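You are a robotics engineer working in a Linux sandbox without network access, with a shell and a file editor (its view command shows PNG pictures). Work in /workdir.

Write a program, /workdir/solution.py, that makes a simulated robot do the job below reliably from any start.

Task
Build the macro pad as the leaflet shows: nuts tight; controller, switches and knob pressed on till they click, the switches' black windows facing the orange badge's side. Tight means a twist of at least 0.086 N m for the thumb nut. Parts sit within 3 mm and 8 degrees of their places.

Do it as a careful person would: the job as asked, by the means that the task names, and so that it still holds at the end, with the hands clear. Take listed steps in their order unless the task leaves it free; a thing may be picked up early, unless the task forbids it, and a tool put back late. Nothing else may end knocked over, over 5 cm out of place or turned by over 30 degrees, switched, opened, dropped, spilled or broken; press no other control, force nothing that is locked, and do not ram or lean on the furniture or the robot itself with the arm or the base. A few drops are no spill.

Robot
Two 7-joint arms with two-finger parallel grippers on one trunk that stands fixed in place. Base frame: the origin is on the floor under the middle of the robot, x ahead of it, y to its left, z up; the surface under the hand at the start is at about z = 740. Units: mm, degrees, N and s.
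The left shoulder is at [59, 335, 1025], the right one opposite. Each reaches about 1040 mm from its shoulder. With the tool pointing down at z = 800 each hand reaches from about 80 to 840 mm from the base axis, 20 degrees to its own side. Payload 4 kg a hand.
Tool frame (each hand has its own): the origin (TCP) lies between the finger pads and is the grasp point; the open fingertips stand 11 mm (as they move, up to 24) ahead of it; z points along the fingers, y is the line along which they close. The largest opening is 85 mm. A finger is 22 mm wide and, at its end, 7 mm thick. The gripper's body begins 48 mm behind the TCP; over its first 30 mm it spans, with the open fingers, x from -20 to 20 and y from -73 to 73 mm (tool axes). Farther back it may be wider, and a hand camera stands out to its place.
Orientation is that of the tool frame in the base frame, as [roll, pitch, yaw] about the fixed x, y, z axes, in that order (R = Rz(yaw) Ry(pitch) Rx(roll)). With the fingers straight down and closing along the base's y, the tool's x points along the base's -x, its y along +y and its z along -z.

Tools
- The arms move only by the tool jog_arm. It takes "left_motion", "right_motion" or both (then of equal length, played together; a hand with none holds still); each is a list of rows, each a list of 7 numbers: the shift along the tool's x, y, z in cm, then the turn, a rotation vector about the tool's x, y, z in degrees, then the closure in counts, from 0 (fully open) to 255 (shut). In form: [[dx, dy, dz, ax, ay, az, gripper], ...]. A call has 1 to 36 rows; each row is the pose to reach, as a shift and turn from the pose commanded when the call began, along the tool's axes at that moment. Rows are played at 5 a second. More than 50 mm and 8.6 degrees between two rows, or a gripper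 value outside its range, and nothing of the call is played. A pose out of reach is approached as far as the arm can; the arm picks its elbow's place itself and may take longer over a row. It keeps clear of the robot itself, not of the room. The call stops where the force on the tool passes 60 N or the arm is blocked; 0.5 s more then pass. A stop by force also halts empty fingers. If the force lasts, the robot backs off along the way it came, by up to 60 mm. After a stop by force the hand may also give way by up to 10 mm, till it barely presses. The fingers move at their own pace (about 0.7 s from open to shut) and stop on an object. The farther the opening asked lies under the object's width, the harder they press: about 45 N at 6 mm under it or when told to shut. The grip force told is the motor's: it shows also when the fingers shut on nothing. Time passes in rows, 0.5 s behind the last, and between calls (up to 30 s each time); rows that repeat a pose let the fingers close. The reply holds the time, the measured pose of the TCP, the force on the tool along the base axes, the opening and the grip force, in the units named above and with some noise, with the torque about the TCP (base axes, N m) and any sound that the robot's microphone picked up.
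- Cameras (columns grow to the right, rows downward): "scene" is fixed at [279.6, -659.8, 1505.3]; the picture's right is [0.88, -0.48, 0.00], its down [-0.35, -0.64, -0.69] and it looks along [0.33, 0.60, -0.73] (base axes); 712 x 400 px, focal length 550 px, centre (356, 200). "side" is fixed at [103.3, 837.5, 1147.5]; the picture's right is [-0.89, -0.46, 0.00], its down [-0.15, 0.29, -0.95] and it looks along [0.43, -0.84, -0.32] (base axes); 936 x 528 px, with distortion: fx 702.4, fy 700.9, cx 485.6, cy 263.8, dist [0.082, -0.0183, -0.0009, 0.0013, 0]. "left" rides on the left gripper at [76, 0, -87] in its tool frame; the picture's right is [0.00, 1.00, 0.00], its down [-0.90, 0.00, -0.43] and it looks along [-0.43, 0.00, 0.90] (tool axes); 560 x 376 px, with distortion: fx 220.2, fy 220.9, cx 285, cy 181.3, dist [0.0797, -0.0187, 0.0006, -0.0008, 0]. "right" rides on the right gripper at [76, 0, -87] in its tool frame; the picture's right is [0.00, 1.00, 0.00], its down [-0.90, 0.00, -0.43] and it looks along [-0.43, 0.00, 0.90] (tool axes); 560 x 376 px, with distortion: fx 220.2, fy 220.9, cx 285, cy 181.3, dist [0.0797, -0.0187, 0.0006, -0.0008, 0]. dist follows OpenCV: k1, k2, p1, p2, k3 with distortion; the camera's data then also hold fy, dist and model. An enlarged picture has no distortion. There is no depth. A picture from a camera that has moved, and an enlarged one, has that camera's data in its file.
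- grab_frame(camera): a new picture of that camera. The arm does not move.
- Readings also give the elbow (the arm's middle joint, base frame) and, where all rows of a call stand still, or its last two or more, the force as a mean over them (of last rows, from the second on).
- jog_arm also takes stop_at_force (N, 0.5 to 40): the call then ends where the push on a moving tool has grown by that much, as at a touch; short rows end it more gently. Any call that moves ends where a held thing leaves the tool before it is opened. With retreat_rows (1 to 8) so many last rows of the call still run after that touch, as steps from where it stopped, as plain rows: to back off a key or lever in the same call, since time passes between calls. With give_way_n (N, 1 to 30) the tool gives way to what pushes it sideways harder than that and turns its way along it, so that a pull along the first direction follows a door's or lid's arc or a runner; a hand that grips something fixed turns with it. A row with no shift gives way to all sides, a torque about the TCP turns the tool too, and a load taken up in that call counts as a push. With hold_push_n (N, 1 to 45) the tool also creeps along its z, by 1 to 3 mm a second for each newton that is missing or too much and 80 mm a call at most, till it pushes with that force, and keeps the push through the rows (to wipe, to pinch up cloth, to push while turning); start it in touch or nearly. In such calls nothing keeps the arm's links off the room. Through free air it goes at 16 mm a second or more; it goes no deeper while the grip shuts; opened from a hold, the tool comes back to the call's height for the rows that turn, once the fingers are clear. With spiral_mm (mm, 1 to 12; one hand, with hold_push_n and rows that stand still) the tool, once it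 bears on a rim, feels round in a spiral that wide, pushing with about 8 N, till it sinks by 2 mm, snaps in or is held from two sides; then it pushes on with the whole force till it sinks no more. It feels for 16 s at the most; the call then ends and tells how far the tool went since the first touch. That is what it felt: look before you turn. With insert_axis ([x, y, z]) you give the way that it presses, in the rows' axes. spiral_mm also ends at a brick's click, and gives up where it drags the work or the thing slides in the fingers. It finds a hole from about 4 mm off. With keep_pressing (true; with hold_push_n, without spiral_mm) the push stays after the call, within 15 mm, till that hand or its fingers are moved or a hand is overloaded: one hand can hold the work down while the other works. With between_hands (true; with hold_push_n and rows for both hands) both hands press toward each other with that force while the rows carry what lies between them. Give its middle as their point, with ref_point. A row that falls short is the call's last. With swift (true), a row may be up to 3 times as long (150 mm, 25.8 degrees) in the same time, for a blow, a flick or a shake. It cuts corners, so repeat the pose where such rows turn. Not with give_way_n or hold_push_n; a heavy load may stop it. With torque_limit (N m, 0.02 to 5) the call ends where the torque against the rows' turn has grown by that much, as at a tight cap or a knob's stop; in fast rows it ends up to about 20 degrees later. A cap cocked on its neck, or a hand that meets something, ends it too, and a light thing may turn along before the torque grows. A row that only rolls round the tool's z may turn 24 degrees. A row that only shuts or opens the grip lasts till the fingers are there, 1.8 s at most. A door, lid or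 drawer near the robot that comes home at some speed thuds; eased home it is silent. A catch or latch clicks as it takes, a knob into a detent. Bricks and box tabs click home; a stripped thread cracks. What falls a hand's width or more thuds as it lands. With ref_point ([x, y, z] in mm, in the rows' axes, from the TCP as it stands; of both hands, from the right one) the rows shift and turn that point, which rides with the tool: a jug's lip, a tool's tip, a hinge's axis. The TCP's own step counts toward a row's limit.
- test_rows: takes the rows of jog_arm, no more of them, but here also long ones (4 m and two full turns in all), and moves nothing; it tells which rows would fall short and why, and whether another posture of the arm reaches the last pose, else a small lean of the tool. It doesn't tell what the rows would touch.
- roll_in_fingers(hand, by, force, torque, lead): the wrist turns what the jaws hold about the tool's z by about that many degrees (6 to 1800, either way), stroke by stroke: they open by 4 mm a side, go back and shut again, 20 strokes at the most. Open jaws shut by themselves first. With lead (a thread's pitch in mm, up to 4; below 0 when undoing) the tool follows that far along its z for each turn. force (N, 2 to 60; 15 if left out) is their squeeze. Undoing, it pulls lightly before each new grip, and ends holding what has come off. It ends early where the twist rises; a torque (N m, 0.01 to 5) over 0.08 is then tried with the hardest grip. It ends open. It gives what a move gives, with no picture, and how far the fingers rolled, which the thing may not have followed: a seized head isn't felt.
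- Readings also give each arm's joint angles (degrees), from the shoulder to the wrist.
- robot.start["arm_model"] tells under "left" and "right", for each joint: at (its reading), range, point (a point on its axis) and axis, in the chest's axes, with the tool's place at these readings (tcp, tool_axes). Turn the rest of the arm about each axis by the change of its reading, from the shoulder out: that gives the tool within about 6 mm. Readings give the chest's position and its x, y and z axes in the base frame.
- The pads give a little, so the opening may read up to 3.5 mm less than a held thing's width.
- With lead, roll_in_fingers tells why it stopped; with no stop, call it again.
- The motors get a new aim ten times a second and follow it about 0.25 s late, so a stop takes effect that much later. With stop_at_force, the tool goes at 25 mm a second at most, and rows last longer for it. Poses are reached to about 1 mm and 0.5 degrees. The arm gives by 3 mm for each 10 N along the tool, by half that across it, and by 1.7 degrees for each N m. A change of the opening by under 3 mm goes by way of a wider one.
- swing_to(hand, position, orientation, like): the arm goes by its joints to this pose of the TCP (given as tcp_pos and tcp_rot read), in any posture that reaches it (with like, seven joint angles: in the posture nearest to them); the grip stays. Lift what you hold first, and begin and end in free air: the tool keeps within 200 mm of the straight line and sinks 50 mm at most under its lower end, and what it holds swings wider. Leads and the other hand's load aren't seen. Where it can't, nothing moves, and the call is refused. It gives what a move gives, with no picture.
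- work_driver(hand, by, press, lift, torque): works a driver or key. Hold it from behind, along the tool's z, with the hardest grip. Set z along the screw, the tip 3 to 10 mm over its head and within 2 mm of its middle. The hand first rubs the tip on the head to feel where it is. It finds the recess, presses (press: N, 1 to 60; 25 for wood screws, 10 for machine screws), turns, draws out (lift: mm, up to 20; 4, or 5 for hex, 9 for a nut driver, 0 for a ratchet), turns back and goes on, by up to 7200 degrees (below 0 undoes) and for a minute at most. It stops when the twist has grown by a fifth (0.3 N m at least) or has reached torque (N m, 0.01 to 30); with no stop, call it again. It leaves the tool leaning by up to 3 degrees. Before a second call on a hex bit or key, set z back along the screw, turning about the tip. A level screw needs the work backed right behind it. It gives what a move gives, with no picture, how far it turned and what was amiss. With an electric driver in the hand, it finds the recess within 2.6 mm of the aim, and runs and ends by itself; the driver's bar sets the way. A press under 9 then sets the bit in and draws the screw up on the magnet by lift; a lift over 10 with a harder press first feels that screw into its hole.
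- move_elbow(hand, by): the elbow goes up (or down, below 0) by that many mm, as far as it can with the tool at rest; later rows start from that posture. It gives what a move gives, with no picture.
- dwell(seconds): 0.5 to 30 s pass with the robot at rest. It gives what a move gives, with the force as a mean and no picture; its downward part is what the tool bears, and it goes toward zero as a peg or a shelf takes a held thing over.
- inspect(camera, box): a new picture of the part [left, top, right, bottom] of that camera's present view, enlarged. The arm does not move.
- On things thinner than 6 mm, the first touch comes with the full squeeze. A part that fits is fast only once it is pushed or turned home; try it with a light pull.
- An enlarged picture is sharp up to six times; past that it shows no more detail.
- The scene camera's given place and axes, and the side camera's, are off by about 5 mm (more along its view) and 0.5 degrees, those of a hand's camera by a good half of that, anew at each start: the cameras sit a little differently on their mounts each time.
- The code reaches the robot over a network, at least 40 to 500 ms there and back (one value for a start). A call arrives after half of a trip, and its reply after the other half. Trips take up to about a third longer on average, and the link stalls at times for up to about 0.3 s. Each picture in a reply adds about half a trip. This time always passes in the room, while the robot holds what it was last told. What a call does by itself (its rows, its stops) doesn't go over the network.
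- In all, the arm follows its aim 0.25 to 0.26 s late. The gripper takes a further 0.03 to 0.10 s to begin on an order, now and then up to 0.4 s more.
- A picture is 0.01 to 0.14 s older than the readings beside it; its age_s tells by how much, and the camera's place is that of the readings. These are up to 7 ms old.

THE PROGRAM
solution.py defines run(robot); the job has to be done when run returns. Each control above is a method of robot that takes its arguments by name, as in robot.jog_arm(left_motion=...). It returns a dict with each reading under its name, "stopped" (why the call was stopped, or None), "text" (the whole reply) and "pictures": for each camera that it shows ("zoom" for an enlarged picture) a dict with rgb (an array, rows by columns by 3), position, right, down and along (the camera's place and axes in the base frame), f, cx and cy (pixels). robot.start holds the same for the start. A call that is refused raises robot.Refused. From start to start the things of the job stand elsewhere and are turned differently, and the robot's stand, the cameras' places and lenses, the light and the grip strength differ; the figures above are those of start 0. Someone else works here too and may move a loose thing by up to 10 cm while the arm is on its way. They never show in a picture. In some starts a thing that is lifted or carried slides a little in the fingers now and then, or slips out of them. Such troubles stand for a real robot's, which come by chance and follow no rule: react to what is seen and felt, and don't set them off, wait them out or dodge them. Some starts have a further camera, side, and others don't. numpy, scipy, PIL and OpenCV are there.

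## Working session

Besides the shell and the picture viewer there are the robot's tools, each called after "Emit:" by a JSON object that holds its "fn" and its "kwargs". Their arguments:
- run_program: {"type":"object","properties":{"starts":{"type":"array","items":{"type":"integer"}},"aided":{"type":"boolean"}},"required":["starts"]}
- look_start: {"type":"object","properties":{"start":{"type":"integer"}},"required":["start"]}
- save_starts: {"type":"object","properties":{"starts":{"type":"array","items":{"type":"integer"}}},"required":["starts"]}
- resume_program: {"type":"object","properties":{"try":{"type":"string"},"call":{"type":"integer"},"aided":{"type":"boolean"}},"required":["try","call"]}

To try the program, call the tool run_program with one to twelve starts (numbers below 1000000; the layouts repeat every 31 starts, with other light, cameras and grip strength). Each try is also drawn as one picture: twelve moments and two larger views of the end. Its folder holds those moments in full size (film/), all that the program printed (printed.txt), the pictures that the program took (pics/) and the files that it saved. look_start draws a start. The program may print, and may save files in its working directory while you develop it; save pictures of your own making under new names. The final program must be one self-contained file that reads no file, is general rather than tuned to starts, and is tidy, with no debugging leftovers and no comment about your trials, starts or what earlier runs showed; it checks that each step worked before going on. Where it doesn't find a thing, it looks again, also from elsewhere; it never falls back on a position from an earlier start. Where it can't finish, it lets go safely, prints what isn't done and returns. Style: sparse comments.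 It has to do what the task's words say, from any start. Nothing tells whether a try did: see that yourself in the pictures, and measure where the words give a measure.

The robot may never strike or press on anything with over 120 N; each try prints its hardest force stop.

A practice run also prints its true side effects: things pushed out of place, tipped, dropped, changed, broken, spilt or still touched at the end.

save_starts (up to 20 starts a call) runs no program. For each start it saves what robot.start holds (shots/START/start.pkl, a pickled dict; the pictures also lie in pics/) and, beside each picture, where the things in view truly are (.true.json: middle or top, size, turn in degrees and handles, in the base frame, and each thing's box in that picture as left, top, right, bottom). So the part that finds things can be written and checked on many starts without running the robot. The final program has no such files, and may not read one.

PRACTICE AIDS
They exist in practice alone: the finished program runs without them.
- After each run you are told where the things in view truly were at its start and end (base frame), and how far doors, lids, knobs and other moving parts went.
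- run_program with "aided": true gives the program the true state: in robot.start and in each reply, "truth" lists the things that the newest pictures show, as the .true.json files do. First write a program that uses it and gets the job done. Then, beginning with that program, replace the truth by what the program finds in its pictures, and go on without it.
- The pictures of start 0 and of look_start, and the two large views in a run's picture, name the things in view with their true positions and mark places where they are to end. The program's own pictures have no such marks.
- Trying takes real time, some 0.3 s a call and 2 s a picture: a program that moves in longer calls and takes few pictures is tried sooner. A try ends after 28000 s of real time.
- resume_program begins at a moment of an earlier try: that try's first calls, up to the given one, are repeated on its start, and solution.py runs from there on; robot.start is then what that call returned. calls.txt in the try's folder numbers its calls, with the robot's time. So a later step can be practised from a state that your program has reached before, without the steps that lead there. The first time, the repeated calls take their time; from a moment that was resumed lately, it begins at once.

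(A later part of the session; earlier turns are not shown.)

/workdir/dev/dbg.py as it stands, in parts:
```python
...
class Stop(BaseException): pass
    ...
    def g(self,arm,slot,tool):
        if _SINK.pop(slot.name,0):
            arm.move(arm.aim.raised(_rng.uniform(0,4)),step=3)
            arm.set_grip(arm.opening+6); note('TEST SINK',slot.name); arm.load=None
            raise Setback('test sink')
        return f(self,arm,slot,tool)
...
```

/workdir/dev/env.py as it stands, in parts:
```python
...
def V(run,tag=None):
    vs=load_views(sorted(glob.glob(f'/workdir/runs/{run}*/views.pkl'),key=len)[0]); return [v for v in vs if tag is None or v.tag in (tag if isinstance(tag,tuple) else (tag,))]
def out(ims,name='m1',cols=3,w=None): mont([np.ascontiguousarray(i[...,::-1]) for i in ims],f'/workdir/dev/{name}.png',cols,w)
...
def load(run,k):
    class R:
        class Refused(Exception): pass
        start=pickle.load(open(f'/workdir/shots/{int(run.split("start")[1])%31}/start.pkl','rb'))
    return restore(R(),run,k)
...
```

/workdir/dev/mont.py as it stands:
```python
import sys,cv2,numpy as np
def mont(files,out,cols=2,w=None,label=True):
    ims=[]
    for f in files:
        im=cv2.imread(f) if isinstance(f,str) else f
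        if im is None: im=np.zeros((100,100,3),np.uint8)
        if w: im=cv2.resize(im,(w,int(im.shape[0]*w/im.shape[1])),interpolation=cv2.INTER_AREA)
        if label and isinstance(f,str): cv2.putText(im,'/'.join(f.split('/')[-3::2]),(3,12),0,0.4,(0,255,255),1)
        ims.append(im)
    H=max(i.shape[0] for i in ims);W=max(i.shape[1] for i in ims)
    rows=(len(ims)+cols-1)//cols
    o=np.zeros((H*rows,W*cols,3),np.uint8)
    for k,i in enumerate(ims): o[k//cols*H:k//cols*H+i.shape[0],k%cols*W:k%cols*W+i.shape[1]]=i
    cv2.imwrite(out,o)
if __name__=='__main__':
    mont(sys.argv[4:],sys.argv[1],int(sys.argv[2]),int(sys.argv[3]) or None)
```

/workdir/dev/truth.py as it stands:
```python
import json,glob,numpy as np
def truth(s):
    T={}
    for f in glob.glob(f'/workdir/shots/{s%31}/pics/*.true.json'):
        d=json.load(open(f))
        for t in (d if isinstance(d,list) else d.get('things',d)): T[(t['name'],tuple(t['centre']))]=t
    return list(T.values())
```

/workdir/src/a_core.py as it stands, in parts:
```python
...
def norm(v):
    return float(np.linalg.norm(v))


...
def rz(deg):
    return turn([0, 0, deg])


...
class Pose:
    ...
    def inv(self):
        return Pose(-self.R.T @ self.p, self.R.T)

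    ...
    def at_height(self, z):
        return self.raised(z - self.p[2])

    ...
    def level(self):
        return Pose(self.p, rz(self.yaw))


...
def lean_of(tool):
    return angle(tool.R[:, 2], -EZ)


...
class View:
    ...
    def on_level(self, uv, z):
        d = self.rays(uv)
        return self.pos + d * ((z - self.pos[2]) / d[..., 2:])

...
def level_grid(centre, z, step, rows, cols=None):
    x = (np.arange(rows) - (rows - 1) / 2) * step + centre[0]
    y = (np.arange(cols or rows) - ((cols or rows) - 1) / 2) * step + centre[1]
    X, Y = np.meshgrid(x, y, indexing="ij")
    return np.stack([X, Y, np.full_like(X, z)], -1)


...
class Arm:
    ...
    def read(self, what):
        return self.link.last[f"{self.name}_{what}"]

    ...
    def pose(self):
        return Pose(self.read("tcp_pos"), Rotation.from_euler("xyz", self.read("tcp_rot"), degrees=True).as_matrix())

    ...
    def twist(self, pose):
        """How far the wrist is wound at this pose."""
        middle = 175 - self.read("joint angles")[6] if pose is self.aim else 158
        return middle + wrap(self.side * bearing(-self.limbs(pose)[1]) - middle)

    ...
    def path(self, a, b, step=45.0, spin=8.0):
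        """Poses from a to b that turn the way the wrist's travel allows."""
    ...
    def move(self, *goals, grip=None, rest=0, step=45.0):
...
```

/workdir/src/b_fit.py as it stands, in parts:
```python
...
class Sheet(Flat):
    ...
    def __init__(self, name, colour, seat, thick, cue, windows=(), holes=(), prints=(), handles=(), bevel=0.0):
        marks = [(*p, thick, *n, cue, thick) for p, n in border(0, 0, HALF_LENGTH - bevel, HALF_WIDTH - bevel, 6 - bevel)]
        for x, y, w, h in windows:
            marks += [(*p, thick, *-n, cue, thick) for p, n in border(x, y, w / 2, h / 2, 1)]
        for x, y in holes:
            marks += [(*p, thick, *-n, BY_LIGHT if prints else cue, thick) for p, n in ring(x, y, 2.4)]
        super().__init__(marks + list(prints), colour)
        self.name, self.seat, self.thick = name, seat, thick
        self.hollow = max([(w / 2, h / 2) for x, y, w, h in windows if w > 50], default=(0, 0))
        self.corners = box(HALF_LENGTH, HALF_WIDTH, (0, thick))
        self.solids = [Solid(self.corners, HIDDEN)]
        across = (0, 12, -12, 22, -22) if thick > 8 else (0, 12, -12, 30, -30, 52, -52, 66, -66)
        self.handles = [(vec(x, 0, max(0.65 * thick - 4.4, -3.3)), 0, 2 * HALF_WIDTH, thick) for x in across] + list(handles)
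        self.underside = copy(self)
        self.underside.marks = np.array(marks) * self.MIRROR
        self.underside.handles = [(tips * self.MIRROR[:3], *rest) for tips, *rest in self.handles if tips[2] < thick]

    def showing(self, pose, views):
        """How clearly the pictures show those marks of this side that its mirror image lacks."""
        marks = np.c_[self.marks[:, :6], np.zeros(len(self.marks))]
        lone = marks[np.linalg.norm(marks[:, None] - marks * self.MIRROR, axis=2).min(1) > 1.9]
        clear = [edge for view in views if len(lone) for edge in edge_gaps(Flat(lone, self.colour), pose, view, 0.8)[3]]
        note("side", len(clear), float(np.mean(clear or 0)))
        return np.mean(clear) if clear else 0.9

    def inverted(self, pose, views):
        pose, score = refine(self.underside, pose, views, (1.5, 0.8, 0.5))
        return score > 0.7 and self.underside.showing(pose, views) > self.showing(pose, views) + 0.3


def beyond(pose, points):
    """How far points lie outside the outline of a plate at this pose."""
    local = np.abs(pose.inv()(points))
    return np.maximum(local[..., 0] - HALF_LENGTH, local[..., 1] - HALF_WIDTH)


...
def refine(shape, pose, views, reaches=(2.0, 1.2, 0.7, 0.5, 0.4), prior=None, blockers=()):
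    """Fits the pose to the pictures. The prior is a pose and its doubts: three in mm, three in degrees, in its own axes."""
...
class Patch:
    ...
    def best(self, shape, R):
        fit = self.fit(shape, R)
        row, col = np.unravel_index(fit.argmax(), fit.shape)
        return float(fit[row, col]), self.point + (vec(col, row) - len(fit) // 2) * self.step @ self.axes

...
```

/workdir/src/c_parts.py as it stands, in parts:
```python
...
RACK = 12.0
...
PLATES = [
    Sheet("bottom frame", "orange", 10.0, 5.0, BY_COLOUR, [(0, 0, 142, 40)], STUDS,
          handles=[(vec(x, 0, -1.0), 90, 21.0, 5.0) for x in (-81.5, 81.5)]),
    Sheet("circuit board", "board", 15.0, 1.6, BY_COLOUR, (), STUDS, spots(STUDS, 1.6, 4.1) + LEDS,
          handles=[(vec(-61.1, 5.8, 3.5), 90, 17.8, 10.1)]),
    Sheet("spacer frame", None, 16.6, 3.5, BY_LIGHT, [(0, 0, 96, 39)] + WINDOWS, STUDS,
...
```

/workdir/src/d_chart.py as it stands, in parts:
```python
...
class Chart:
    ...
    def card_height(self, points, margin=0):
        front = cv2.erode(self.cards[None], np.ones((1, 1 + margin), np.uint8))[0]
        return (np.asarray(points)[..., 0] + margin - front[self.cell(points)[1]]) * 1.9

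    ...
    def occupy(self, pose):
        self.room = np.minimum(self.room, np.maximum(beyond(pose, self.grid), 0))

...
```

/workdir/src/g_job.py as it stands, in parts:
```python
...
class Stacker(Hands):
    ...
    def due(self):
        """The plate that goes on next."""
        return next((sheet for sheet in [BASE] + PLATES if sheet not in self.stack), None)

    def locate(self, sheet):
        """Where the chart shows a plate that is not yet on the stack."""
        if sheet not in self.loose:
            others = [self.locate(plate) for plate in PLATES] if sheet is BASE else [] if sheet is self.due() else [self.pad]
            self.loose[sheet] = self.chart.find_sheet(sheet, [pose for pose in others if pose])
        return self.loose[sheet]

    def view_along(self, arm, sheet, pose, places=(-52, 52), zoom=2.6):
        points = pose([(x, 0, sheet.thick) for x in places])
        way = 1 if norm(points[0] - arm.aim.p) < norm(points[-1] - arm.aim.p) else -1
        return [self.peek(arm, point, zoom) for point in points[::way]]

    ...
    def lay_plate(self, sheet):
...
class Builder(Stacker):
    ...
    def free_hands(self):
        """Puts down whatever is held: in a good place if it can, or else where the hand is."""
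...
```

View /workdir/runs/038_start8/film.png

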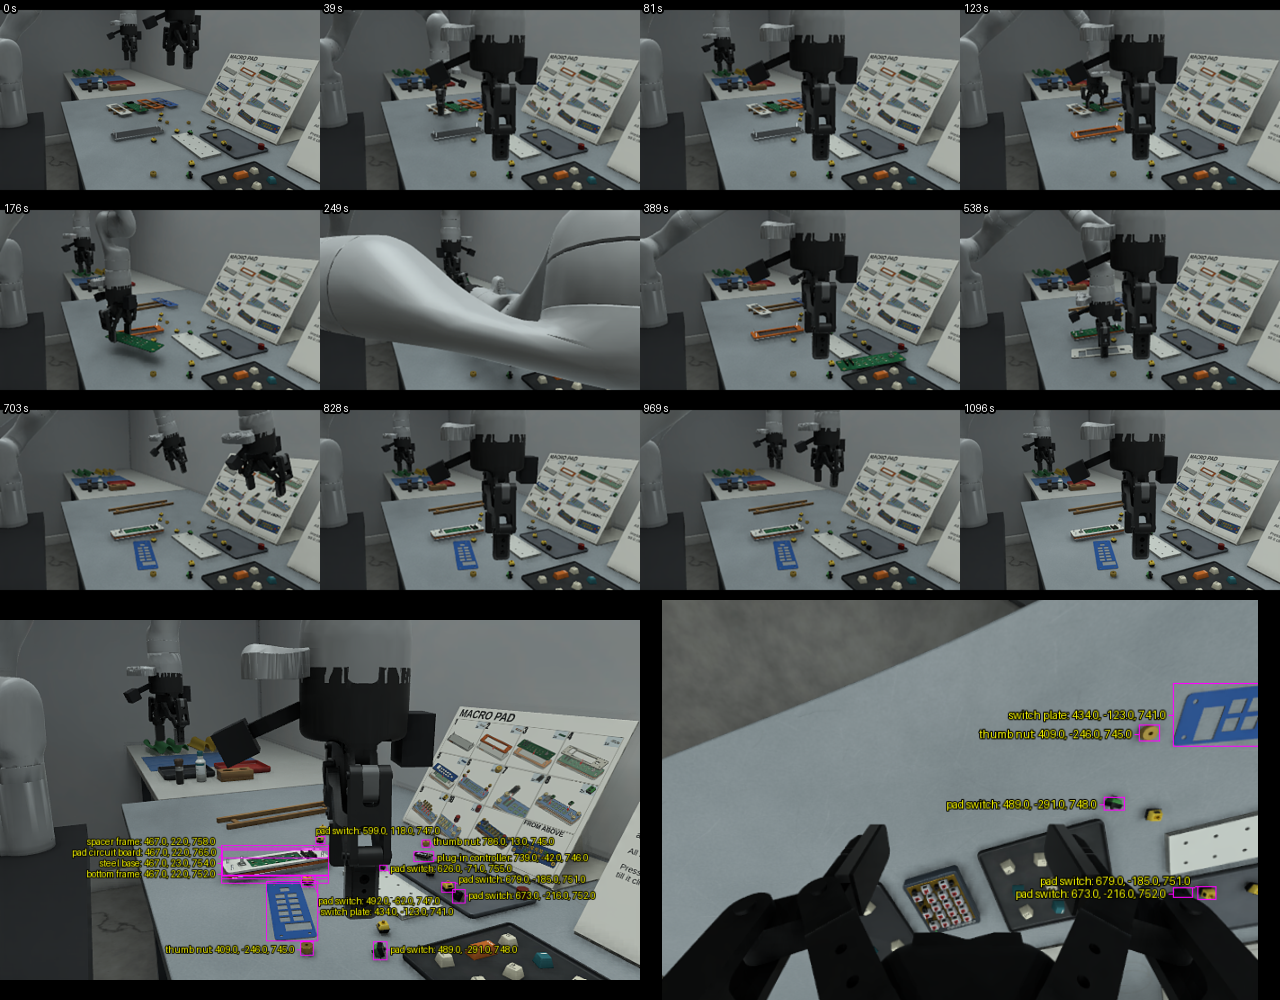

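```bash
cd /workdir; sed -n 41,86p runs/038_start8/printed.txt | cut -c1-190; cat > /tmp/t5.py <<'E'
exec(open('/workdir/dev/env.py').read())
ims=[]
for s in (2,8):
    vs=V(f'038_start{s}')
    ims+=[v.rgb for v in vs if v.n in (49,50)]
vs=V('038_start8'); print([(v.n,v.tag) for v in vs if 28<v.n<36])
ims+=[v.rgb for v in vs if v.n in (52,53)]
out(ims,cols=2)
E
python3 /tmp/t5.py
```

```text
[148 239s] met 55.8 20.3 [0.01 0.04 1.12] 56.0 <[ 0.27  0.1  -0.3 ] tilt 0.1 yaw -0.1>
[158 277s] set down 5.8 lean 0.1 opening 55.8
[164 284s] circuit board <[457.92 124.49 739.73] tilt 0.1 yaw -14.8> scores [0.94, 0.52] from guess [-0.08  0.49 -0.27]
[164 284s] side 0 0.0
[164 284s] side 54 1.0
[164 284s] grip right moving cost 34.84 37.48 lean 0.08 at [-61.1   5.8   3.5] crowd 0.0
[167 291s] took False -0.59 opening 19.1 force 22.8 off [ 0.14 -0.34  0.59]
[170 299s] set down -0.21 lean 0.14 opening 19.1
[176 307s] circuit board <[ 440.96 -402.08  740.15] tilt 0.2 yaw -89.7> scores [0.95, 0.59] from guess [0.96 1.92 0.15]
[176 307s] side 0 0.0
[176 307s] side 93 1.0
[176 307s] grip right moving cost 34.84 35.51 lean 0.22 at [-61.1   5.8   3.5] crowd 0.0
[179 313s] took False 0.15 opening 18.8 force 21.6 off [ 0.35 -0.18 -0.15]
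[182 320s] set down 0.35 lean 0.29 opening 18.8
[188 326s] circuit board <[ 500.34 -176.52  740.1 ] tilt 0.2 yaw -104.8> scores [0.96, 0.59] from guess [ 0.34 -0.52  0.1 ]
[188 326s] side 0 0.0
[188 326s] side 92 1.0
[188 326s] grip right moving cost 34.84 35.5 lean 0.21 at [-61.1   5.8   3.5] crowd 0.0
[191 332s] took False -0.35 opening 18.8 force 21.8 off [-0.02 -0.   -0.45]
[194 340s] set down 0.15 lean 0.07 opening 18.8
[200 346s] circuit board <[397.04 208.28 739.7 ] tilt 0.1 yaw -29.9> scores [0.93, 0.58] from guess [-0.96  0.28 -0.3 ]
[200 346s] side 0 0.0
[200 346s] side 93 1.0
[200 346s] grip right moving cost 34.84 35.51 lean 0.07 at [-61.1   5.8   3.5] crowd 0.0
[203 352s] took False -0.39 opening 18.6 force 22.7 off [ 0.25 -0.3   0.29]
[206 360s] set down 8.28 lean 0.07 opening 18.6
circuit board: the circuit board does not lie flat on the stack
[208 362s] TROUBLE the circuit board does not lie flat on the stack
[235 389s] pad <[0.07 0.35 0.  ] tilt 0.0 yaw -0.3> 0.95
[235 389s] circuit board chart (0.83, 0.86, <[ 625.36 -278.9   748.49] tilt 4.9 yaw -14.8>)
[240 398s] circuit board <[ 625.5  -278.75  747.95] tilt 5.0 yaw -14.8> scores [0.95, 0.55] from guess [ 0.14  0.16 -0.53]
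[240 398s] spacer frame chart (0.74, 0.93, <[481.52 322.98 752.3 ] tilt 0.8 yaw -82.3>)
[240 398s] switch plate chart (0.7, 0.83, <[734.73 357.47 752.02] tilt 1.2 yaw -82.5>)
[240 398s] side 0 0.0
[240 398s] side 51 1.0
[240 398s] grip right final cost 1.5 15.26 lean 2.37 at [ 0.   0.  -3.3] crowd 0.1
[243 405s] took False 0.37 opening 55.9 force 20.5 off [-0.57 -2.31 -2.79]
[247 412s] held <[ 0.52 -0.1   0.71] tilt 0.3 yaw -0.6> 0.94 1 view 77
[247 412s] pad <[-0.05  0.2  -0.  ] tilt 0.0 yaw 0.1> 0.94
[251 418s] lowered <[ 0.25 -0.04  2.61] tilt 0.2 yaw 0.1>
[257 423s] laid <[ 0.13  0.02 -0.28] tilt 0.1 yaw 0.2> 0.92 ends [-0.21 -0.35]
[262 433s] spacer frame <[481.69 323.08 752.09] tilt 1.4 yaw -82.3> scores [0.93, 0.75] from guess [ 0.17  0.09 -0.21]
[262 433s] grip left moving cost 30.0 31.87 lean 1.36 at [ 0.    0.   -2.13] crowd 0.0
[265 440s] took False -0.18 opening 56.1 force 20.3 off [ 0.57 -0.5  -0.55]
[268 442s] held <[0.18 0.65 0.65] tilt 1.0 yaw 0.1> 0.89 7 view 82
[273 458s] met 56.4 20.4 [ 0.1  -0.2   0.27] 56.1 <[ 0.13 -0.8   0.1 ] tilt 0.0 yaw -0.0>
[(29, 'peek<view_along'), (30, 'peek<view_along'), (31, 'peek<view_along'), (32, 'peek<view_along'), (33, 'refit_held_plate<turn_over'), (34, 'survey<take_stock'), (35, 'survey<take_stock')]
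```

View /workdir/dev/m1.png

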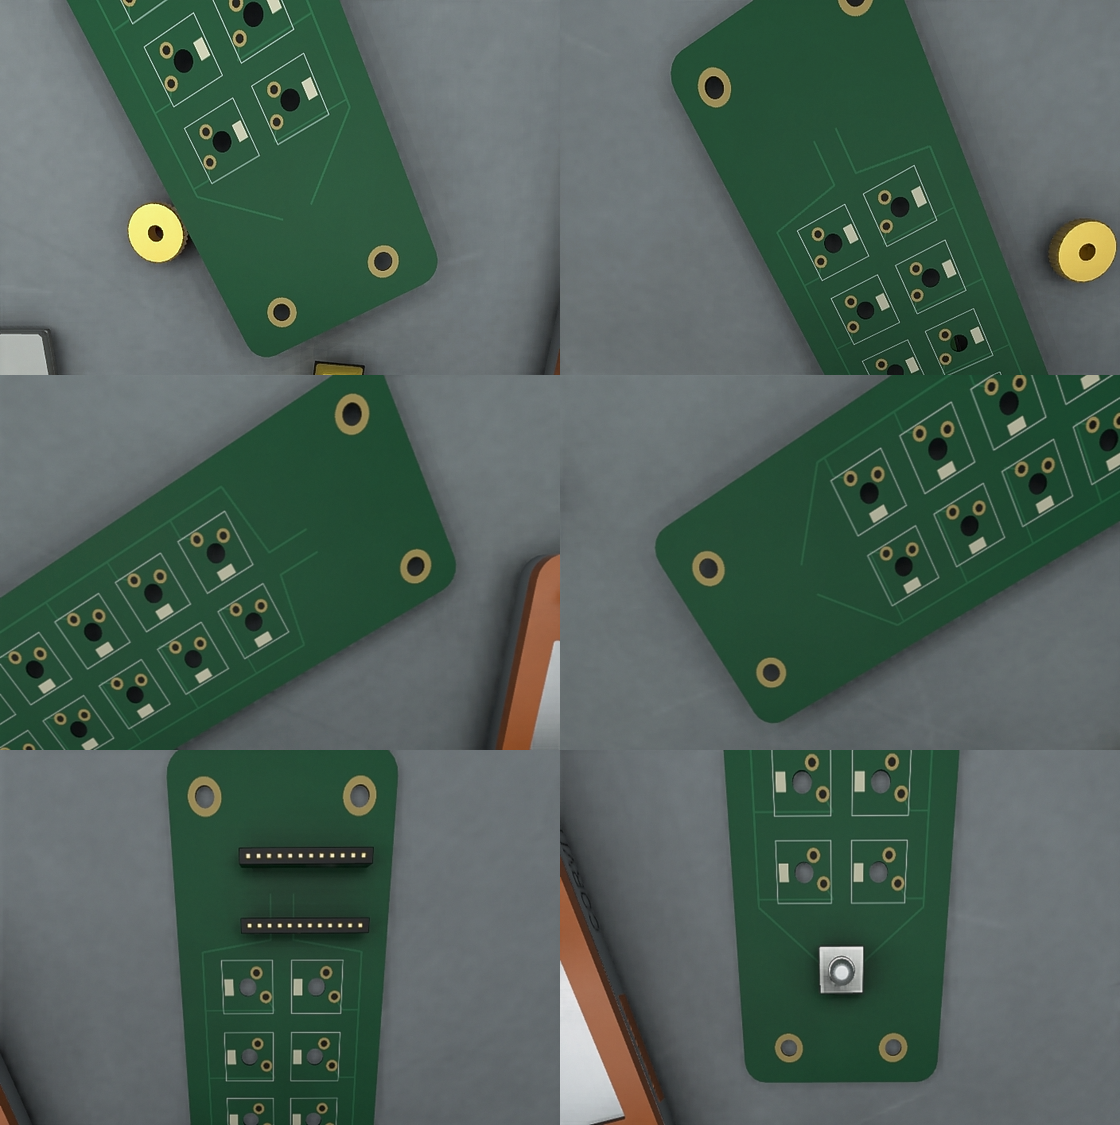

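```bash
cd /workdir; python3 - <<'E'
import sys; sys.path.insert(0,'/workdir/dev'); from ed import *
rep('b_fit','self.underside.marks = np.array(marks) * self.MIRROR','self.underside.marks = self.marks * self.MIRROR')
E
sed -n 170,188p src/b_fit.py; cat > /tmp/t6.py <<'E'
exec(open('/workdir/dev/env.py').read())
import re
note=lambda *a:None
sh=PLATES[1]
for s in (2,5,8,11):
    vs=V(f'038_start{s}','peek<view_along')
    poses=[[float(x) for x in re.findall(r'-?\d+\.?\d*',l.split('<')[1].split('>')[0])] for l in open(f'/workdir/runs/038_start{s}/printed.txt') if '] circuit board <' in l][:7]
    for x,y,z,t,yaw in poses:
        p=Pose((x,y,z),rz(yaw)); best=None
        for a,b in zip(vs,vs[1:]):
            if b.n!=a.n+1: continue
            c=[v.on_level(v.size/2,z) for v in (a,b)]
            if norm(((c[0]+c[1])/2-p.p)[:2])<4 and norm(c[0]-c[1])>90:
                q,sc=refine(sh,p,[a,b],(6,4,2.5,1.5,.8,.5),(p,(9,9,5,6,6,9)))
                if not best or sc>best[1]: best=(q,sc,[a,b])
                break
        if not best: continue
        q,sc,views=best
        u,su=refine(sh.underside,q,views,(1.5,.8,.5))
        print(s,q,round(sc,2),'under',round(su,2),'show',round(sh.showing(u,views),2),round(sh.underside.showing(u,views),2))
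E
time python3 /tmp/t6.py; cat dev/mock.py | head -80
```

```text
        across *= np.sign((across * out).sum(1))[:, None]
        return at[keep], across[keep], self.marks[keep, 5].astype(int)


def ring(x, y, r, sides=16):
    return [(vec(x, y) + r * n, n) for n in drum((1, 0), sides=sides)[:, :2]]


def border(x, y, half_x, half_y, corner):
    sides = ((vec(1, 0), half_y, half_x), (vec(-1, 0), half_y, half_x), (vec(0, 1), half_x, half_y), (vec(0, -1), half_x, half_y))
    return [(vec(x, y) + n * out + n[::-1] * s, n) for n, half, out in sides
            for s in np.linspace(corner - half, half - corner, int((half - corner) / 1.5) + 1)]


def spots(places, z, radius, sides=16):
    """Marks for round spots that are brighter than their surroundings."""
    return [(*p, z, *n, BY_LIGHT, 0) for x, y in places for p, n in ring(x, y, radius, sides)]


2 <[596.23 290.04 751.28] tilt 0.4 yaw -80.4> 0.94 under 0.83 show 1.0 0.67
2 <[408.59 -25.8  753.52] tilt 4.7 yaw 27.0> 0.83 under 0.93 show 0.69 1.0
2 <[596.12 289.96 751.19] tilt 1.9 yaw 99.7> 0.57 under 0.69 show 0.68 1.0
2 <[596.13 289.94 751.15] tilt 1.8 yaw 99.7> 0.57 under 0.69 show 0.68 1.0
2 <[596.01 289.23 752.15] tilt 6.0 yaw 99.7> 0.49 under 0.68 show 0.68 1.0
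2 <[596.12 289.97 751.31] tilt 1.4 yaw 99.7> 0.57 under 0.69 show 0.68 1.0
5 <[550.33 273.73 751.82] tilt 0.4 yaw -81.2> 0.92 under 0.82 show 1.0 0.64
5 <[ 475.46 -127.63  754.45] tilt 4.3 yaw 75.3> 0.82 under 0.93 show 0.67 1.0
5 <[550.2  273.78 751.74] tilt 0.8 yaw 98.9> 0.57 under 0.67 show 0.64 1.0
5 <[550.23 273.85 751.77] tilt 0.0 yaw 98.9> 0.58 under 0.67 show 0.64 1.0
5 <[550.23 273.85 751.79] tilt 0.1 yaw 98.9> 0.58 under 0.67 show 0.64 1.0
5 <[550.17 273.38 751.92] tilt 4.1 yaw 98.9> 0.5 under 0.66 show 0.64 1.0
5 <[550.17 273.4  751.86] tilt 3.8 yaw 98.9> 0.5 under 0.66 show 0.64 1.0
8 <[565.85 334.49 751.49] tilt 0.5 yaw -82.3> 0.94 under 0.84 show 1.0 0.66
8 <[ 402.7  -115.15  753.93] tilt 4.3 yaw -60.2> 0.73 under 0.87 show 0.69 1.0
8 <[457.92 124.5  739.73] tilt 0.1 yaw -14.8> 0.94 under 0.84 show 1.0 0.61
8 <[ 440.96 -402.07  740.17] tilt 0.2 yaw -89.7> 0.95 under 0.82 show 1.0 0.68
8 <[ 500.34 -176.52  740.1 ] tilt 0.2 yaw -104.8> 0.96 under 0.83 show 1.0 0.69
8 <[397.03 208.28 739.67] tilt 0.1 yaw -29.9> 0.92 under 0.8 show 1.0 0.7
8 <[ 625.5  -278.75  747.95] tilt 5.0 yaw -14.8> 0.95 under 0.85 show 1.0 0.65
11 <[680.37 167.29 751.42] tilt 0.8 yaw -80.6> 0.95 under 0.84 show 1.0 0.68
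11 <[432.43  22.16 754.51] tilt 4.2 yaw -149.9> 0.83 under 0.93 show 0.69 1.0
11 <[427.4  179.66 753.83] tilt 4.4 yaw -31.2> 0.85 under 0.95 show 0.7 1.0
11 <[431.02  32.54 753.85] tilt 4.5 yaw -48.7> 0.83 under 0.94 show 0.69 1.0
11 <[468.43 130.72 754.37] tilt 4.0 yaw -46.1> 0.75 under 0.87 show 0.69 0.96
11 <[435.22  41.85 754.38] tilt 4.1 yaw -44.5> 0.81 under 0.94 show 0.7 1.0
11 <[469.07 136.39 754.02] tilt 4.5 yaw -46.0> 0.82 under 0.95 show 0.7 1.0
import sys,os
os.chdir('/tmp')
exec(open('/workdir/dev/env.py').read())
from truth import truth
class Mock:
    class Refused(Exception): pass
    def __init__(s,n):
        s.start=pickle.load(open(f'/workdir/shots/{n%31}/start.pkl','rb')); s.r={k:v for k,v in s.start.items() if k!='pictures'}
        s.pose={h:Pose(s.r[h+'_tcp_pos'],Rotation.from_euler('xyz',s.r[h+'_tcp_rot'],degrees=True).as_matrix()) for h in('left','right')}
        s.r['right_joint angles']=s.r['left_joint angles']=[0,30,0,90,0,70,17]; s.width=0; s.job=None; s.tw={}; s.bad=0
    def jog_arm(s,**k):
        for h in ('left','right'):
            rows=k.get(h+'_motion')
            if not rows: continue
            assert len(rows)<=36
            arm=next(a for a in s.job.arms if a.name==h)
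            prev=s.pose[h]; base=prev
            for r in rows:
                q=base@Pose(vec(*r[:3])*10,turn(r[3:6]))
                assert norm(q.p-prev.p)<50 and norm(rotvec(q.R@prev.R.T))<(24.01 if 'torque_limit' in k else 8.6),(norm(q.p-prev.p),norm(rotvec(q.R@prev.R.T)))
                t=arm.twist(q); t0=s.tw.get(h,t); t=t0+wrap(t-t0); s.tw[h]=t
                st=norm(q.p-q.R[:,2]*WRIST-arm.shoulder); b=angle(arm.limbs(q)[1],EZ)
                if not -9<t<335 or st>729 or not 12<b<118: s.bad+=1; print('   BAD',h,q.p,round(t),round(st),round(b))
                prev=q
            s.pose[h]=q; s.r[h+'_tcp_pos']=q.p.tolist(); s.r[h+'_tcp_rot']=Rotation.from_matrix(q.R).as_euler('xyz',degrees=True).tolist()
            s.r[h+'_opening']=max((255-r[6])/3,s.width if s.width else 0); s.r[h+'_grip_force']=20*(s.r[h+'_opening']>(255-r[6])/3+.3)
        s.r['time']+=len(rows or k['left_motion'])/5+.8
        return {**s.r,'stopped':'x' if k.get('stop_at_force') in(3,) or k.get('torque_limit')==NUT_TWIST or ('torque_limit' in k and np.random.rand()<.3) else None,'text':'heard: snap' if k.get('stop_at_force')==8 else 'the torque grew' if k.get('torque_limit')==NUT_TWIST else ''}
    def inspect(s,camera,box):
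        s.r['time']+=2
        z=560/(box[2]-box[0]); return {'text':'','pictures':{'zoom':dict(rgb=np.full((376,560,3),128,np.uint8),f=220*z,cx=(285-box[0])*z,cy=(181-box[1])*z)}}
    def roll_in_fingers(s,**k): return {**s.r,'stopped':'x','text':'torque asked','fingers rolled':2100}
def trial(n,vs,small=True):
    m=Mock(n); job=Builder(m); m.job=job; T=truth(n)
    job.chart=Chart(740,vs); job.table=740.
    true={}
    for sh in PLATES+[BASE]:
        t=next(t for t in T if sh.name in t['name']); R=rz(t['yaw'])
        if t['tilt']: R=R@turn([0,t['tilt']*(1 if R[0,0]>0 else -1),0])
        true[sh]=Pose((*t['centre'][:2],t['foot_top_z'][0]+(8.5 if t['tilt'] else 0)),R)
    def measure(arm,sheet,guess):
        print('   guess err',sheet.name,guess.p-true[sheet].p,wrap(guess.yaw-true[sheet].yaw,180)); return true[sheet],job.view_along(arm,sheet,true[sheet])
    job.measure=measure
    take=job.take
    def take2(arm,thing,pose,grip): m.width=grip.width; take(arm,thing,pose,grip)
    job.take=take2
    let=job.let_go
    def let2(arm,*a):
        if arm.load in true: q=(arm.pose@arm.held).level(); true[arm.load]=q.at_height(752 if q.p[2]>743 else 740)
        else: last[0]=(arm.pose@arm.held)
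        m.width=0; let(arm,*a)
    job.let_go=let2; last=[None]
    globals()['refine']=lambda shape,pose,*a,**k:(pose,1. if pose.tilt<.1 and abs(pose.p[2]-740-getattr(shape,'seat',0))<.1 else .9)
    job.survey=lambda:None
    job.place_base()
    for sh in PLATES: job.lay_plate(sh)
    rng=np.random.default_rng(n)
    def find_part(slot):
        sh=slot.shape
        if last[0] is None:
            R=rz(rng.uniform(0,360))@turn([rng.choice([0,0,0,20,30,72,110,119,140]) if sh.folds==4 else 0,0,0])@rz(90*rng.integers(4))
            p=Pose((rng.uniform(340,760),rng.uniform(-420,265),0),R)
            while beyond(job.pad,p.p+EZ*740)<25 or job.chart.card_height(p.p,25)>0: p=Pose((rng.uniform(340,830),rng.uniform(-420,265),0),R)
        else:
            p=last[0]
            if p.tilt<35: p=p.level()
        p=p.raised(740-p(sh.corners)[:,2].min()); last[0]=None
        print('  part',sh.name,p)
        arm=job.handiest(p.p,(job.pad@slot.pose).p); a=job.peek(arm,p.p,3.2); job.peek(arm,p.p,3.6,unlike=a); return arm,p,a
    job.find_part=find_part; job.feel_for_hole=lambda *a:None; job.press_at=lambda *a:0
    for slot in SLOTS if small else (): last[0]=None; job.fit_part(slot); m.width=0
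    job.finish(); print('RESULT',n,'time',m.r['time'],'bad',m.bad)
_refine=refine; covered=lambda *a:False
keys=[int(a) for a in sys.argv[1:]]
for n,vs in surveys(keys).items():
    refine=_refine
    try: trial(n,vs)
    except Exception: traceback.print_exc()
real	0m7.127s
user	0m6.804s
sys	0m0.378s
```

```bash
cd /workdir; python3 - <<'E'
import sys; sys.path.insert(0,'/workdir/dev'); from ed import *
rep('b_fit','self.showing(pose, views) + 0.3','self.showing(pose, views) + 0.15')
E
grep -n "underside" src/*.py; sed -n '/^class Chart/,/^def compare_with_built/p' src/d_chart.py; ls runs | tail -40 | tr '\n' ' '
```

```text
src/b_fit.py:206:        self.underside = copy(self)
src/b_fit.py:207:        self.underside.marks = self.marks * self.MIRROR
src/b_fit.py:208:        self.underside.handles = [(tips * self.MIRROR[:3], *rest) for tips, *rest in self.handles if tips[2] < thick]
src/b_fit.py:219:        pose, score = refine(self.underside, pose, views, (1.5, 0.8, 0.5))
src/b_fit.py:220:        return score > 0.7 and self.underside.showing(pose, views) > self.showing(pose, views) + 0.15
src/g_job.py:324:                self.take_sheet(arm, sheet.underside, pose, views)
class Chart:
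    """The table from above, pieced together from the hand cameras' pictures."""
    STEP = 2.0
    LAYERS = ("edge", "paper", "orange", "board", "blue")

    def __init__(self, table, views):
        self.table = table
        self.grid = level_grid((600, 0), table + 8, self.STEP, 401, 621)
        self.quality = np.full(self.grid.shape[:2], -np.inf)
        self.layer = {name: np.zeros(self.grid.shape[:2], np.float32) for name in self.LAYERS}
        self.views, self.sightings = list(views), []
        for view in views:
            self.paste(view)
        self.cards = self.find_cards()
        self.find_bare()
        for seen in sorted((s for view in views for s in spot_things(view, table)), key=lambda s: -s.quality):
            self.enter(seen)

    def enter(self, seen):
        """Adds a sighting; beside a better one, only as a second guess at what lies there."""
        twins = [s for s in self.sightings if norm(seen.point - s.point) < 15]
        if twins:
            seen.odds = {shape: odds / 3 for shape, odds in seen.odds.items()
                         if odds > 0.5 and all(s.odds.get(shape, 0) < odds / 4 for s in twins)}
        if seen.odds and self.card_height(seen.point) <= 0:
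            self.sightings.append(seen)

    def cell(self, points):
        index = np.round((np.asarray(points)[..., :2] - self.grid[0, 0, :2]) / self.STEP).astype(int)
        return tuple(np.moveaxis(np.clip(index, 0, vec(*self.quality.shape).astype(int) - 1), -1, 0))

    def paste(self, view):
        rgb = np.log(blur(view.rgb.astype(np.float32), 0.8 * pixels_per_mm(view)) + 12)
        warm = rgb[..., 0] - rgb[..., 2] - math.log(TABLE_TINT[0] / TABLE_TINT[2])
        paper = (warm > 0.045) & (rgb.max(2) - rgb.min(2) < 0.2) & (rgb.mean(2) > np.median(rgb) - 0.25)
        maps = [edge_map(view), paper.astype(np.float32)] + [paint_map(view, c) for c in self.LAYERS[2:]]
        away = self.grid - view.pos
        uv = view.project(self.grid)
        inside = view.margin(uv)
        quality = np.minimum(inside, 30) / 100 - np.hypot(away[..., 0], away[..., 1]) / -away[..., 2]
        better = (inside > 4) & (away @ view.axes[2] > 0) & (quality > self.quality)
        better[better] = unblocked(view, self.grid[better])
        self.quality[better] = quality[better]
        for name, image in zip(self.LAYERS, maps):
            self.layer[name][better] = image[tuple(np.round(uv[better]).astype(int).T[::-1])]

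    def find_bare(self):
        label, parts = components((self.layer["edge"] < 0.02) & np.isfinite(self.quality))
        bare = label == max(parts, key=lambda part: part[1][4])[0]
        specks, parts = components(~bare)
        bare |= np.isin(specks, [k for k, stats, _ in parts if stats[4] < 25])
        bare &= self.card_height(self.grid) <= 0
        self.room = cv2.distanceTransform(bare.astype(np.uint8), cv2.DIST_L2, 5) * self.STEP

    def find_cards(self):
        """For each y, the x at which a card that leans away from the robot stands on the table."""
        label, parts = components(shrink(grow(self.layer["paper"] > 0.5, 1), 1))
        front = np.full(label.shape[1], 2000.0)
        for k, (left, top, wide, high, count), _ in parts:
            if self.grid[top + high - 1, 0, 0] > 900 and count > 600:
                edge = self.grid[(label == k).argmax(0)[left:left + wide], 0, 0]
                front[left:left + wide] = np.minimum(front[left:left + wide], np.maximum(edge, np.percentile(edge, 30) - 15) + 2)
        return front

    def card_height(self, points, margin=0):
        front = cv2.erode(self.cards[None], np.ones((1, 1 + margin), np.uint8))[0]
        return (np.asarray(points)[..., 0] + margin - front[self.cell(points)[1]]) * 1.9

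    def forget(self, point, radius=13):
        self.sightings = [s for s in self.sightings if norm((s.point - point)[:2]) > radius]

    def occupy(self, pose):
        self.room = np.minimum(self.room, np.maximum(beyond(pose, self.grid), 0))

    def sheet_guesses(self, sheet, count):
        """Places and turns at which the chart looks most like this plate."""
        if sheet is BASE:
            picture = np.clip(self.layer["edge"] / 0.05, 0, 1)
        else:
            picture = self.layer[sheet.colour or "paper"]
        x, y, _ = np.moveaxis(level_grid((0, 0), 0, self.STEP, 107), -1, 0)
        best, best_yaw = np.full(picture.shape, -1.0, np.float32), np.zeros(picture.shape)
        for yaw in range(0, 180, 4):
            c, s = math.cos(math.radians(yaw)), math.sin(math.radians(yaw))
            u, v = np.abs(c * x + s * y), np.abs(c * y - s * x)
            out = np.maximum(u - HALF_LENGTH, v - HALF_WIDTH)
            if sheet is BASE:
                plus, minus = np.abs(out - 1) < 3, ((out < -6) & (u < 72)) | ((out > 9) & (out < 13))
            else:
                window = (u < sheet.hollow[0] - 3) & (v < sheet.hollow[1] - 3)
                plus, minus = (out < 0) & ~window, window | ((out > 3) & (out < 9))
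            kernel = (plus / plus.sum() - minus / minus.sum()).astype(np.float32)
            fit = cv2.filter2D(picture, -1, kernel, borderType=cv2.BORDER_CONSTANT)
            best_yaw[fit > best] = yaw
            best = np.maximum(best, fit)
        best[self.card_height(self.grid) > 0] = -1
        guesses = []
        while len(guesses) < count and best.max() > 0.15:
            at = np.unravel_index(best.argmax(), best.shape)
            guesses.append((float(best[at]), Pose(self.grid[at], rz(best_yaw[at]))))
            best[np.linalg.norm(self.grid - self.grid[at], axis=2) < 30] = -1
        return guesses

    def find_sheet(self, sheet, besides=()):
        """The plate's pose as far as the chart's pictures tell it, or None."""
        found = []
        for likeness, guess in self.sheet_guesses(sheet, 6 if sheet is BASE else 3):
            if any(norm((guess.p - other.p)[:2]) < 25 for other in besides):
                continue
            views = [view for view in self.views if (view.margin(view.project(guess(box(70, 15, (0,))))) > 0).sum() >= 2]
            guess = guess.at_height(self.table + (0 if sheet is BASE else 8))
            doubt = (9, 9, 2, 1, 1, 9) if sheet is BASE else (9, 9, 6, 4, 4, 9)
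            for start in (guess, flipped(guess)) if views else ():
                pose, score = refine(sheet, start, views, (8, 5, 3, 2, 1.5), (start, doubt))
                found.append((score + likeness, score, pose))
        best = max(found, key=lambda f: f[0], default=None)
        note(sheet.name, "chart", best and (round(best[0] - best[1], 2), round(best[1], 2), best[2]))
        return best[2] if best and best[0] > 0.5 else None


class Clutter:
    """Rough heights of whatever lies round a part, from pictures taken from above."""

    def __init__(self, views, corners, table, half):
        self.table = table
        self.grid = level_grid(corners.mean(0), table + 9, 1.0, 2 * half + 1)
        self.height = np.zeros(self.grid.shape[:2])
        self.vivid = np.zeros(self.grid.shape[:2], bool)
        nearest = np.full(self.height.shape, np.inf)
        for view in views:
            scale = pixels_per_mm(view)
            outline = cv2.convexHull(view.project(corners).astype(np.int32))
            own = cv2.fillConvexPoly(np.zeros(view.rgb.shape[:2], np.uint8), outline, 1)
            vivid = np.max([paint_map(view, colour) for colour in ("brass", "green", "red")], 0) > 0.5
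            vivid = grow(shrink(vivid, int(scale)), int(2 * scale))
            tall = vivid | grow(shrink(dark_mask(view), int(3 * scale)), int(3 * scale))
            image = np.dstack([np.where(tall, 16, 11 * np.clip((edge_map(view) - 0.035) / 0.04, 0, 1)), vivid])
            image[grow(own, int(2.6 * scale))] = 0
            seen, inside = view.sample(self.grid, image.astype(np.float32))
            away = np.where(inside > 2, np.linalg.norm((self.grid - view.pos)[..., :2], axis=2), np.inf)
            better = away < nearest
            nearest[better], self.height[better], self.vivid[better] = away[better], seen[better, 0], seen[better, 1] > 0.5

    def add_plate(self, pose, top):
        surface = pose.p[2] - self.table + top - (self.grid - pose.p)[..., :2] @ pose.R[:2, 2]
        self.height = np.where(beyond(pose, self.grid) < 1, surface + 8 * self.vivid, self.height)

    def add_pad(self, pad, top):
        self.add_plate(pad, top)
        for x, y, half_x, half_y, height in POSTS:
            inside = (np.abs(pad.inv()(self.grid)[..., :2] - (x, y)) < (half_x + 2, half_y + 2)).all(-1)
            self.height[inside] = np.maximum(self.height[inside], height)

    def cost(self, points):
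        """How deep these points sink into other things, on average."""
        index = np.clip(np.round(points[:, :2] - self.grid[0, 0, :2]).astype(int), 0, len(self.height) - 1)
        return float(np.clip(self.height[tuple(index.T)] + self.table - points[:, 2], 0, 6).mean())
029_start0 029_start6 029_start8 029_start9 030_start11 030_start3 030_start7 030_start9 031_start3 031_start38 031_start7 031_start9 032_start0 032_start14 032_start4 032_start7 033_start14 033_start15 033_start6 033_start8 034_start32 034_start33 034_start43 034_start44 035_start36 035_start41 035_start44 035_start8 036_start12 036_start2 036_start41 036_start7 037_start12 037_start2 037_start41 037_start5 038_start11 038_start2 038_start5 038_start8 
```

```bash
cd /workdir; cat > dev/flat.py <<'E'
exec(open('/workdir/dev/env.py').read())
import collections
note=lambda *a:None
RUNS=['032_start0','034_start32','036_start2','031_start3','032_start4','037_start5','033_start6','036_start7','033_start8','031_start9','036_start41','030_start11','036_start12','034_start44','033_start14','033_start15']
def trial(job,sheet,pose,inv,log):
    st={'pose':pose,'inv':inv}
    job.loose={**job._loose,sheet:pose}; job.missed=[]; job.berths=list(job._berths); job.chart.room=job._room
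    job.measure=lambda arm,sh,guess:((log.append(arm.name[0]) or job.view_along(arm,sh,st['pose'])) and st['pose'],[])
    def travel(arm,goal,grip=None,rest=0): job.out={arm}; arm.aim=goal; put(arm,goal)
    def put(arm,q):
        job.link.last={**job.link.last,arm.name+'_tcp_pos':q.p,arm.name+'_tcp_rot':Rotation.from_matrix(q.R).as_euler('xyz',degrees=True),arm.name+'_joint angles':[0,30,0,90,0,70,175-arm.twist(Pose(q.p,q.R))]}
    job.travel=travel; job.cover_of=lambda *a:None
    for a in job.arms:
        a.load=None; a.look=lambda *a:1; put(a,a.aim)
        a.move=(lambda a:lambda *g,**k:(setattr(a,'aim',g[-1]),put(a,g[-1])))(a)
        a.feel=(lambda a:lambda g,*k:a.move(g) and False)(a); a.set_grip=lambda *a:None; a.holds=lambda:True; a.resync=lambda:None
    job.refit_held_plate=lambda a:None
    def take(arm,thing,pose,grip):
        travel(arm,grip.tool); arm.load,arm.held=thing,grip.tool.inv()@pose; job.link.last[arm.name+'_opening']=grip.width
        log.append(('F' if grip.final else 'm')+str(round(lean_of(grip.tool))))
    job.take=take
    def set_down(arm,tool,above):
        travel(arm,tool); st['pose']=tool@arm.held; arm.load=None; log.append('rack' if st['pose'].p[2]>745 else f"@{st['pose'].p[0]:.0f},{st['pose'].p[1]:.0f}")
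    job.set_down=set_down
    def let_go(arm,*a): arm.load=None; log.append('drop')
    job.let_go=let_go
    def turn_over(giver,sh):
        Stacker.turn_over(job,giver,sh); st['inv']=False; log.append('turned')
    job.turn_over=turn_over
    sheet.inverted=lambda *a:st['inv']
    job.lower_plate=lambda arm,sh:True; job.seat_plate=lambda *a:True
    travel(job.arms[0],job.arms[0].aim)
    for k in range(12):
        try:
            if k: job.free_hands(); job.out=set(job.arms); job.chart.room=job._room; job.loose={**job._loose,sheet:st['pose']}; job.chart.occupy(st['pose'])
            job.lay_plate(sheet); return k
        except Setback as e: log.append('!'+str(e)[4:22])
    return None
rng=np.random.default_rng(1); N=int(sys.argv[2]); inv=len(sys.argv)>3
for step in map(int,sys.argv[1]):
    tally=collections.Counter()
    for run in RUNS:
        try: job=load(run,step)
        except Exception as e: print(run,'skip'); continue
        sheet=job.due(); at=job.loose.get(sheet) or job.locate(sheet)
        for p in PLATES[step-3:]: job.locate(p)
        job._loose=dict(job.loose); job._room=job.chart.room
        job._berths=job.berths+([at.level().at_height(job.table+RACK)] if at.tilt<2.5 and at.p[2]>748 and at.p[0]<780 else [])
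        for _ in range(N):
            while True:
                t=rng.uniform(.2,1.15); pose=Pose((at.p*(1-t)+job.pad.p*t)+rng.normal(0,30,3),rz(rng.uniform(0,360) if rng.random()<.5 else job.pad.yaw+rng.normal(0,15))).at_height(job.table)
                pts=pose(level_grid((0,0),0,4,47,15).reshape(-1,3))
                if beyond(job.pad,pts).min()>3 and (job.chart.card_height(pts)<=0).all(): break
            log=[]; k=trial(job,sheet,pose,inv,log); moves=sum(x[0] in 'Fm' for x in log)
            tally['fail' if k is None else moves]+=1
            if k is None or moves>5: print(run,sheet.name,k,'pad',job.pad.p[:2].round(),round(job.pad.yaw),'at',pose.p[:2].round(),round(pose.yaw),' '.join(log)[:110])
    print('==',sheet.name,dict(tally))
E
(timeout 500 python3 dev/flat.py 5 3 > /tmp/f5.txt 2>&1 &) ; timeout 500 python3 dev/flat.py 7 3 2>&1 | tail -30; sleep 20; tail -30 /tmp/f5.txt
```

```text
036_start2 switch plate None pad [469. 110.] 180 at [651. 257.] 174 l !left hand has no w l !left hand has no w l !left hand has no w l !left hand has no w l !left hand has no w 
036_start2 switch plate None pad [469. 110.] 180 at [671. 256.] 170 l !left hand has no w l !left hand has no w l !left hand has no w l !left hand has no w l !left hand has no w 
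031_start3 skip
032_start4 switch plate None pad [490. 149.] 1 at [559. 304.] -152 l !left hand has no w l !left hand has no w l !left hand has no w l !left hand has no w l !left hand has no w 
032_start4 switch plate None pad [490. 149.] 1 at [574. 320.] -9 l !left hand has no w l !left hand has no w l !left hand has no w l !left hand has no w l !left hand has no w 
032_start4 switch plate None pad [490. 149.] 1 at [643. 275.] 0 l !left hand has no w l !left hand has no w l !left hand has no w l !left hand has no w l !left hand has no w 
037_start5 switch plate None pad [437.  32.] 160 at [559. 155.] 152 l !left hand has no w l !left hand has no w l !left hand has no w l !left hand has no w l !left hand has no w 
037_start5 switch plate None pad [437.  32.] 160 at [570. 140.] 172 l !left hand has no w l !left hand has no w l !left hand has no w l !left hand has no w l !left hand has no w 
037_start5 switch plate None pad [437.  32.] 160 at [579. 247.] 144 l !left hand has no w l !left hand has no w l !left hand has no w l !left hand has no w l !left hand has no w 
033_start6 switch plate None pad [424. 126.] -86 at [681. 236.] -17 l !left hand has no w l !left hand has no w l !left hand has no w l !left hand has no w l !left hand has no w 
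033_start6 switch plate None pad [424. 126.] -86 at [659. 214.] 48 l !left hand has no w l !left hand has no w l !left hand has no w l !left hand has no w l !left hand has no w 
036_start7 switch plate None pad [410. 112.] 61 at [731. 184.] -15 l !left hand has no w l !left hand has no w l !left hand has no w l !left hand has no w l !left hand has no w 
033_start8 switch plate None pad [467.  23.] 179 at [582. 144.] 29 l !left hand has no w l !left hand has no w l !left hand has no w l !left hand has no w l !left hand has no w 
033_start8 switch plate None pad [467.  23.] 179 at [612. 195.] 8 l !left hand has no w l !left hand has no w l !left hand has no w l !left hand has no w l !left hand has no w 
033_start8 switch plate None pad [467.  23.] 179 at [646. 275.] -26 l !left hand has no w l !left hand has no w l !left hand has no w l !left hand has no w l !left hand has no w 
031_start9 skip
036_start41 switch plate None pad [507.  39.] -132 at [635.  75.] -133 l !left hand has no w l !left hand has no w l !left hand has no w l !left hand has no w l !left hand has no w 
036_start41 switch plate None pad [507.  39.] -132 at [616. 187.] 175 l !left hand has no w l !left hand has no w l !left hand has no w l !left hand has no w l !left hand has no w 
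030_start11 switch plate None pad [ 514. -103.] 14 at [640.  12.] 127 l !left hand has no w l !left hand has no w l !left hand has no w l !left hand has no w l !left hand has no w 
030_start11 switch plate None pad [ 514. -103.] 14 at [631.  45.] 34 l !left hand has no w l !left hand has no w l !left hand has no w l !left hand has no w l !left hand has no w 
030_start11 switch plate None pad [ 514. -103.] 14 at [632.  49.] 172 l !left hand has no w l !left hand has no w l !left hand has no w l !left hand has no w l !left hand has no w 
036_start12 switch plate None pad [467.  67.] -1 at [641. 195.] -130 l !left hand has no w l !left hand has no w l !left hand has no w l !left hand has no w l !left hand has no w 
036_start12 switch plate None pad [467.  67.] -1 at [630. 213.] 11 l !left hand has no w l !left hand has no w l !left hand has no w l !left hand has no w l !left hand has no w 
036_start12 switch plate None pad [467.  67.] -1 at [620. 221.] 3 l !left hand has no w l !left hand has no w l !left hand has no w l !left hand has no w l !left hand has no w 
034_start44 skip
033_start14 switch plate None pad [403. 146.] -176 at [485. 278.] 141 l !left hand has no w l !left hand has no w l !left hand has no w l !left hand has no w l !left hand has no w 
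033_start14 switch plate None pad [403. 146.] -176 at [555. 338.] 167 l !left hand has no w l !left hand has no w l !left hand has no w l !left hand has no w l !left hand has no w 
033_start14 switch plate None pad [403. 146.] -176 at [485. 282.] -30 l !left hand has no w l !left hand has no w l !left hand has no w l !left hand has no w l !left hand has no w 
033_start15 switch plate None pad [543.  -2.] -85 at [643. 175.] -13 l !left hand has no w l !left hand has no w l !left hand has no w l !left hand has no w l !left hand has no w 
== switch plate {'fail': 32, 2: 4, 1: 3}
031_start3 skip
031_start9 skip
034_start44 skip
== circuit board {2: 33, 3: 4, 1: 2}
```

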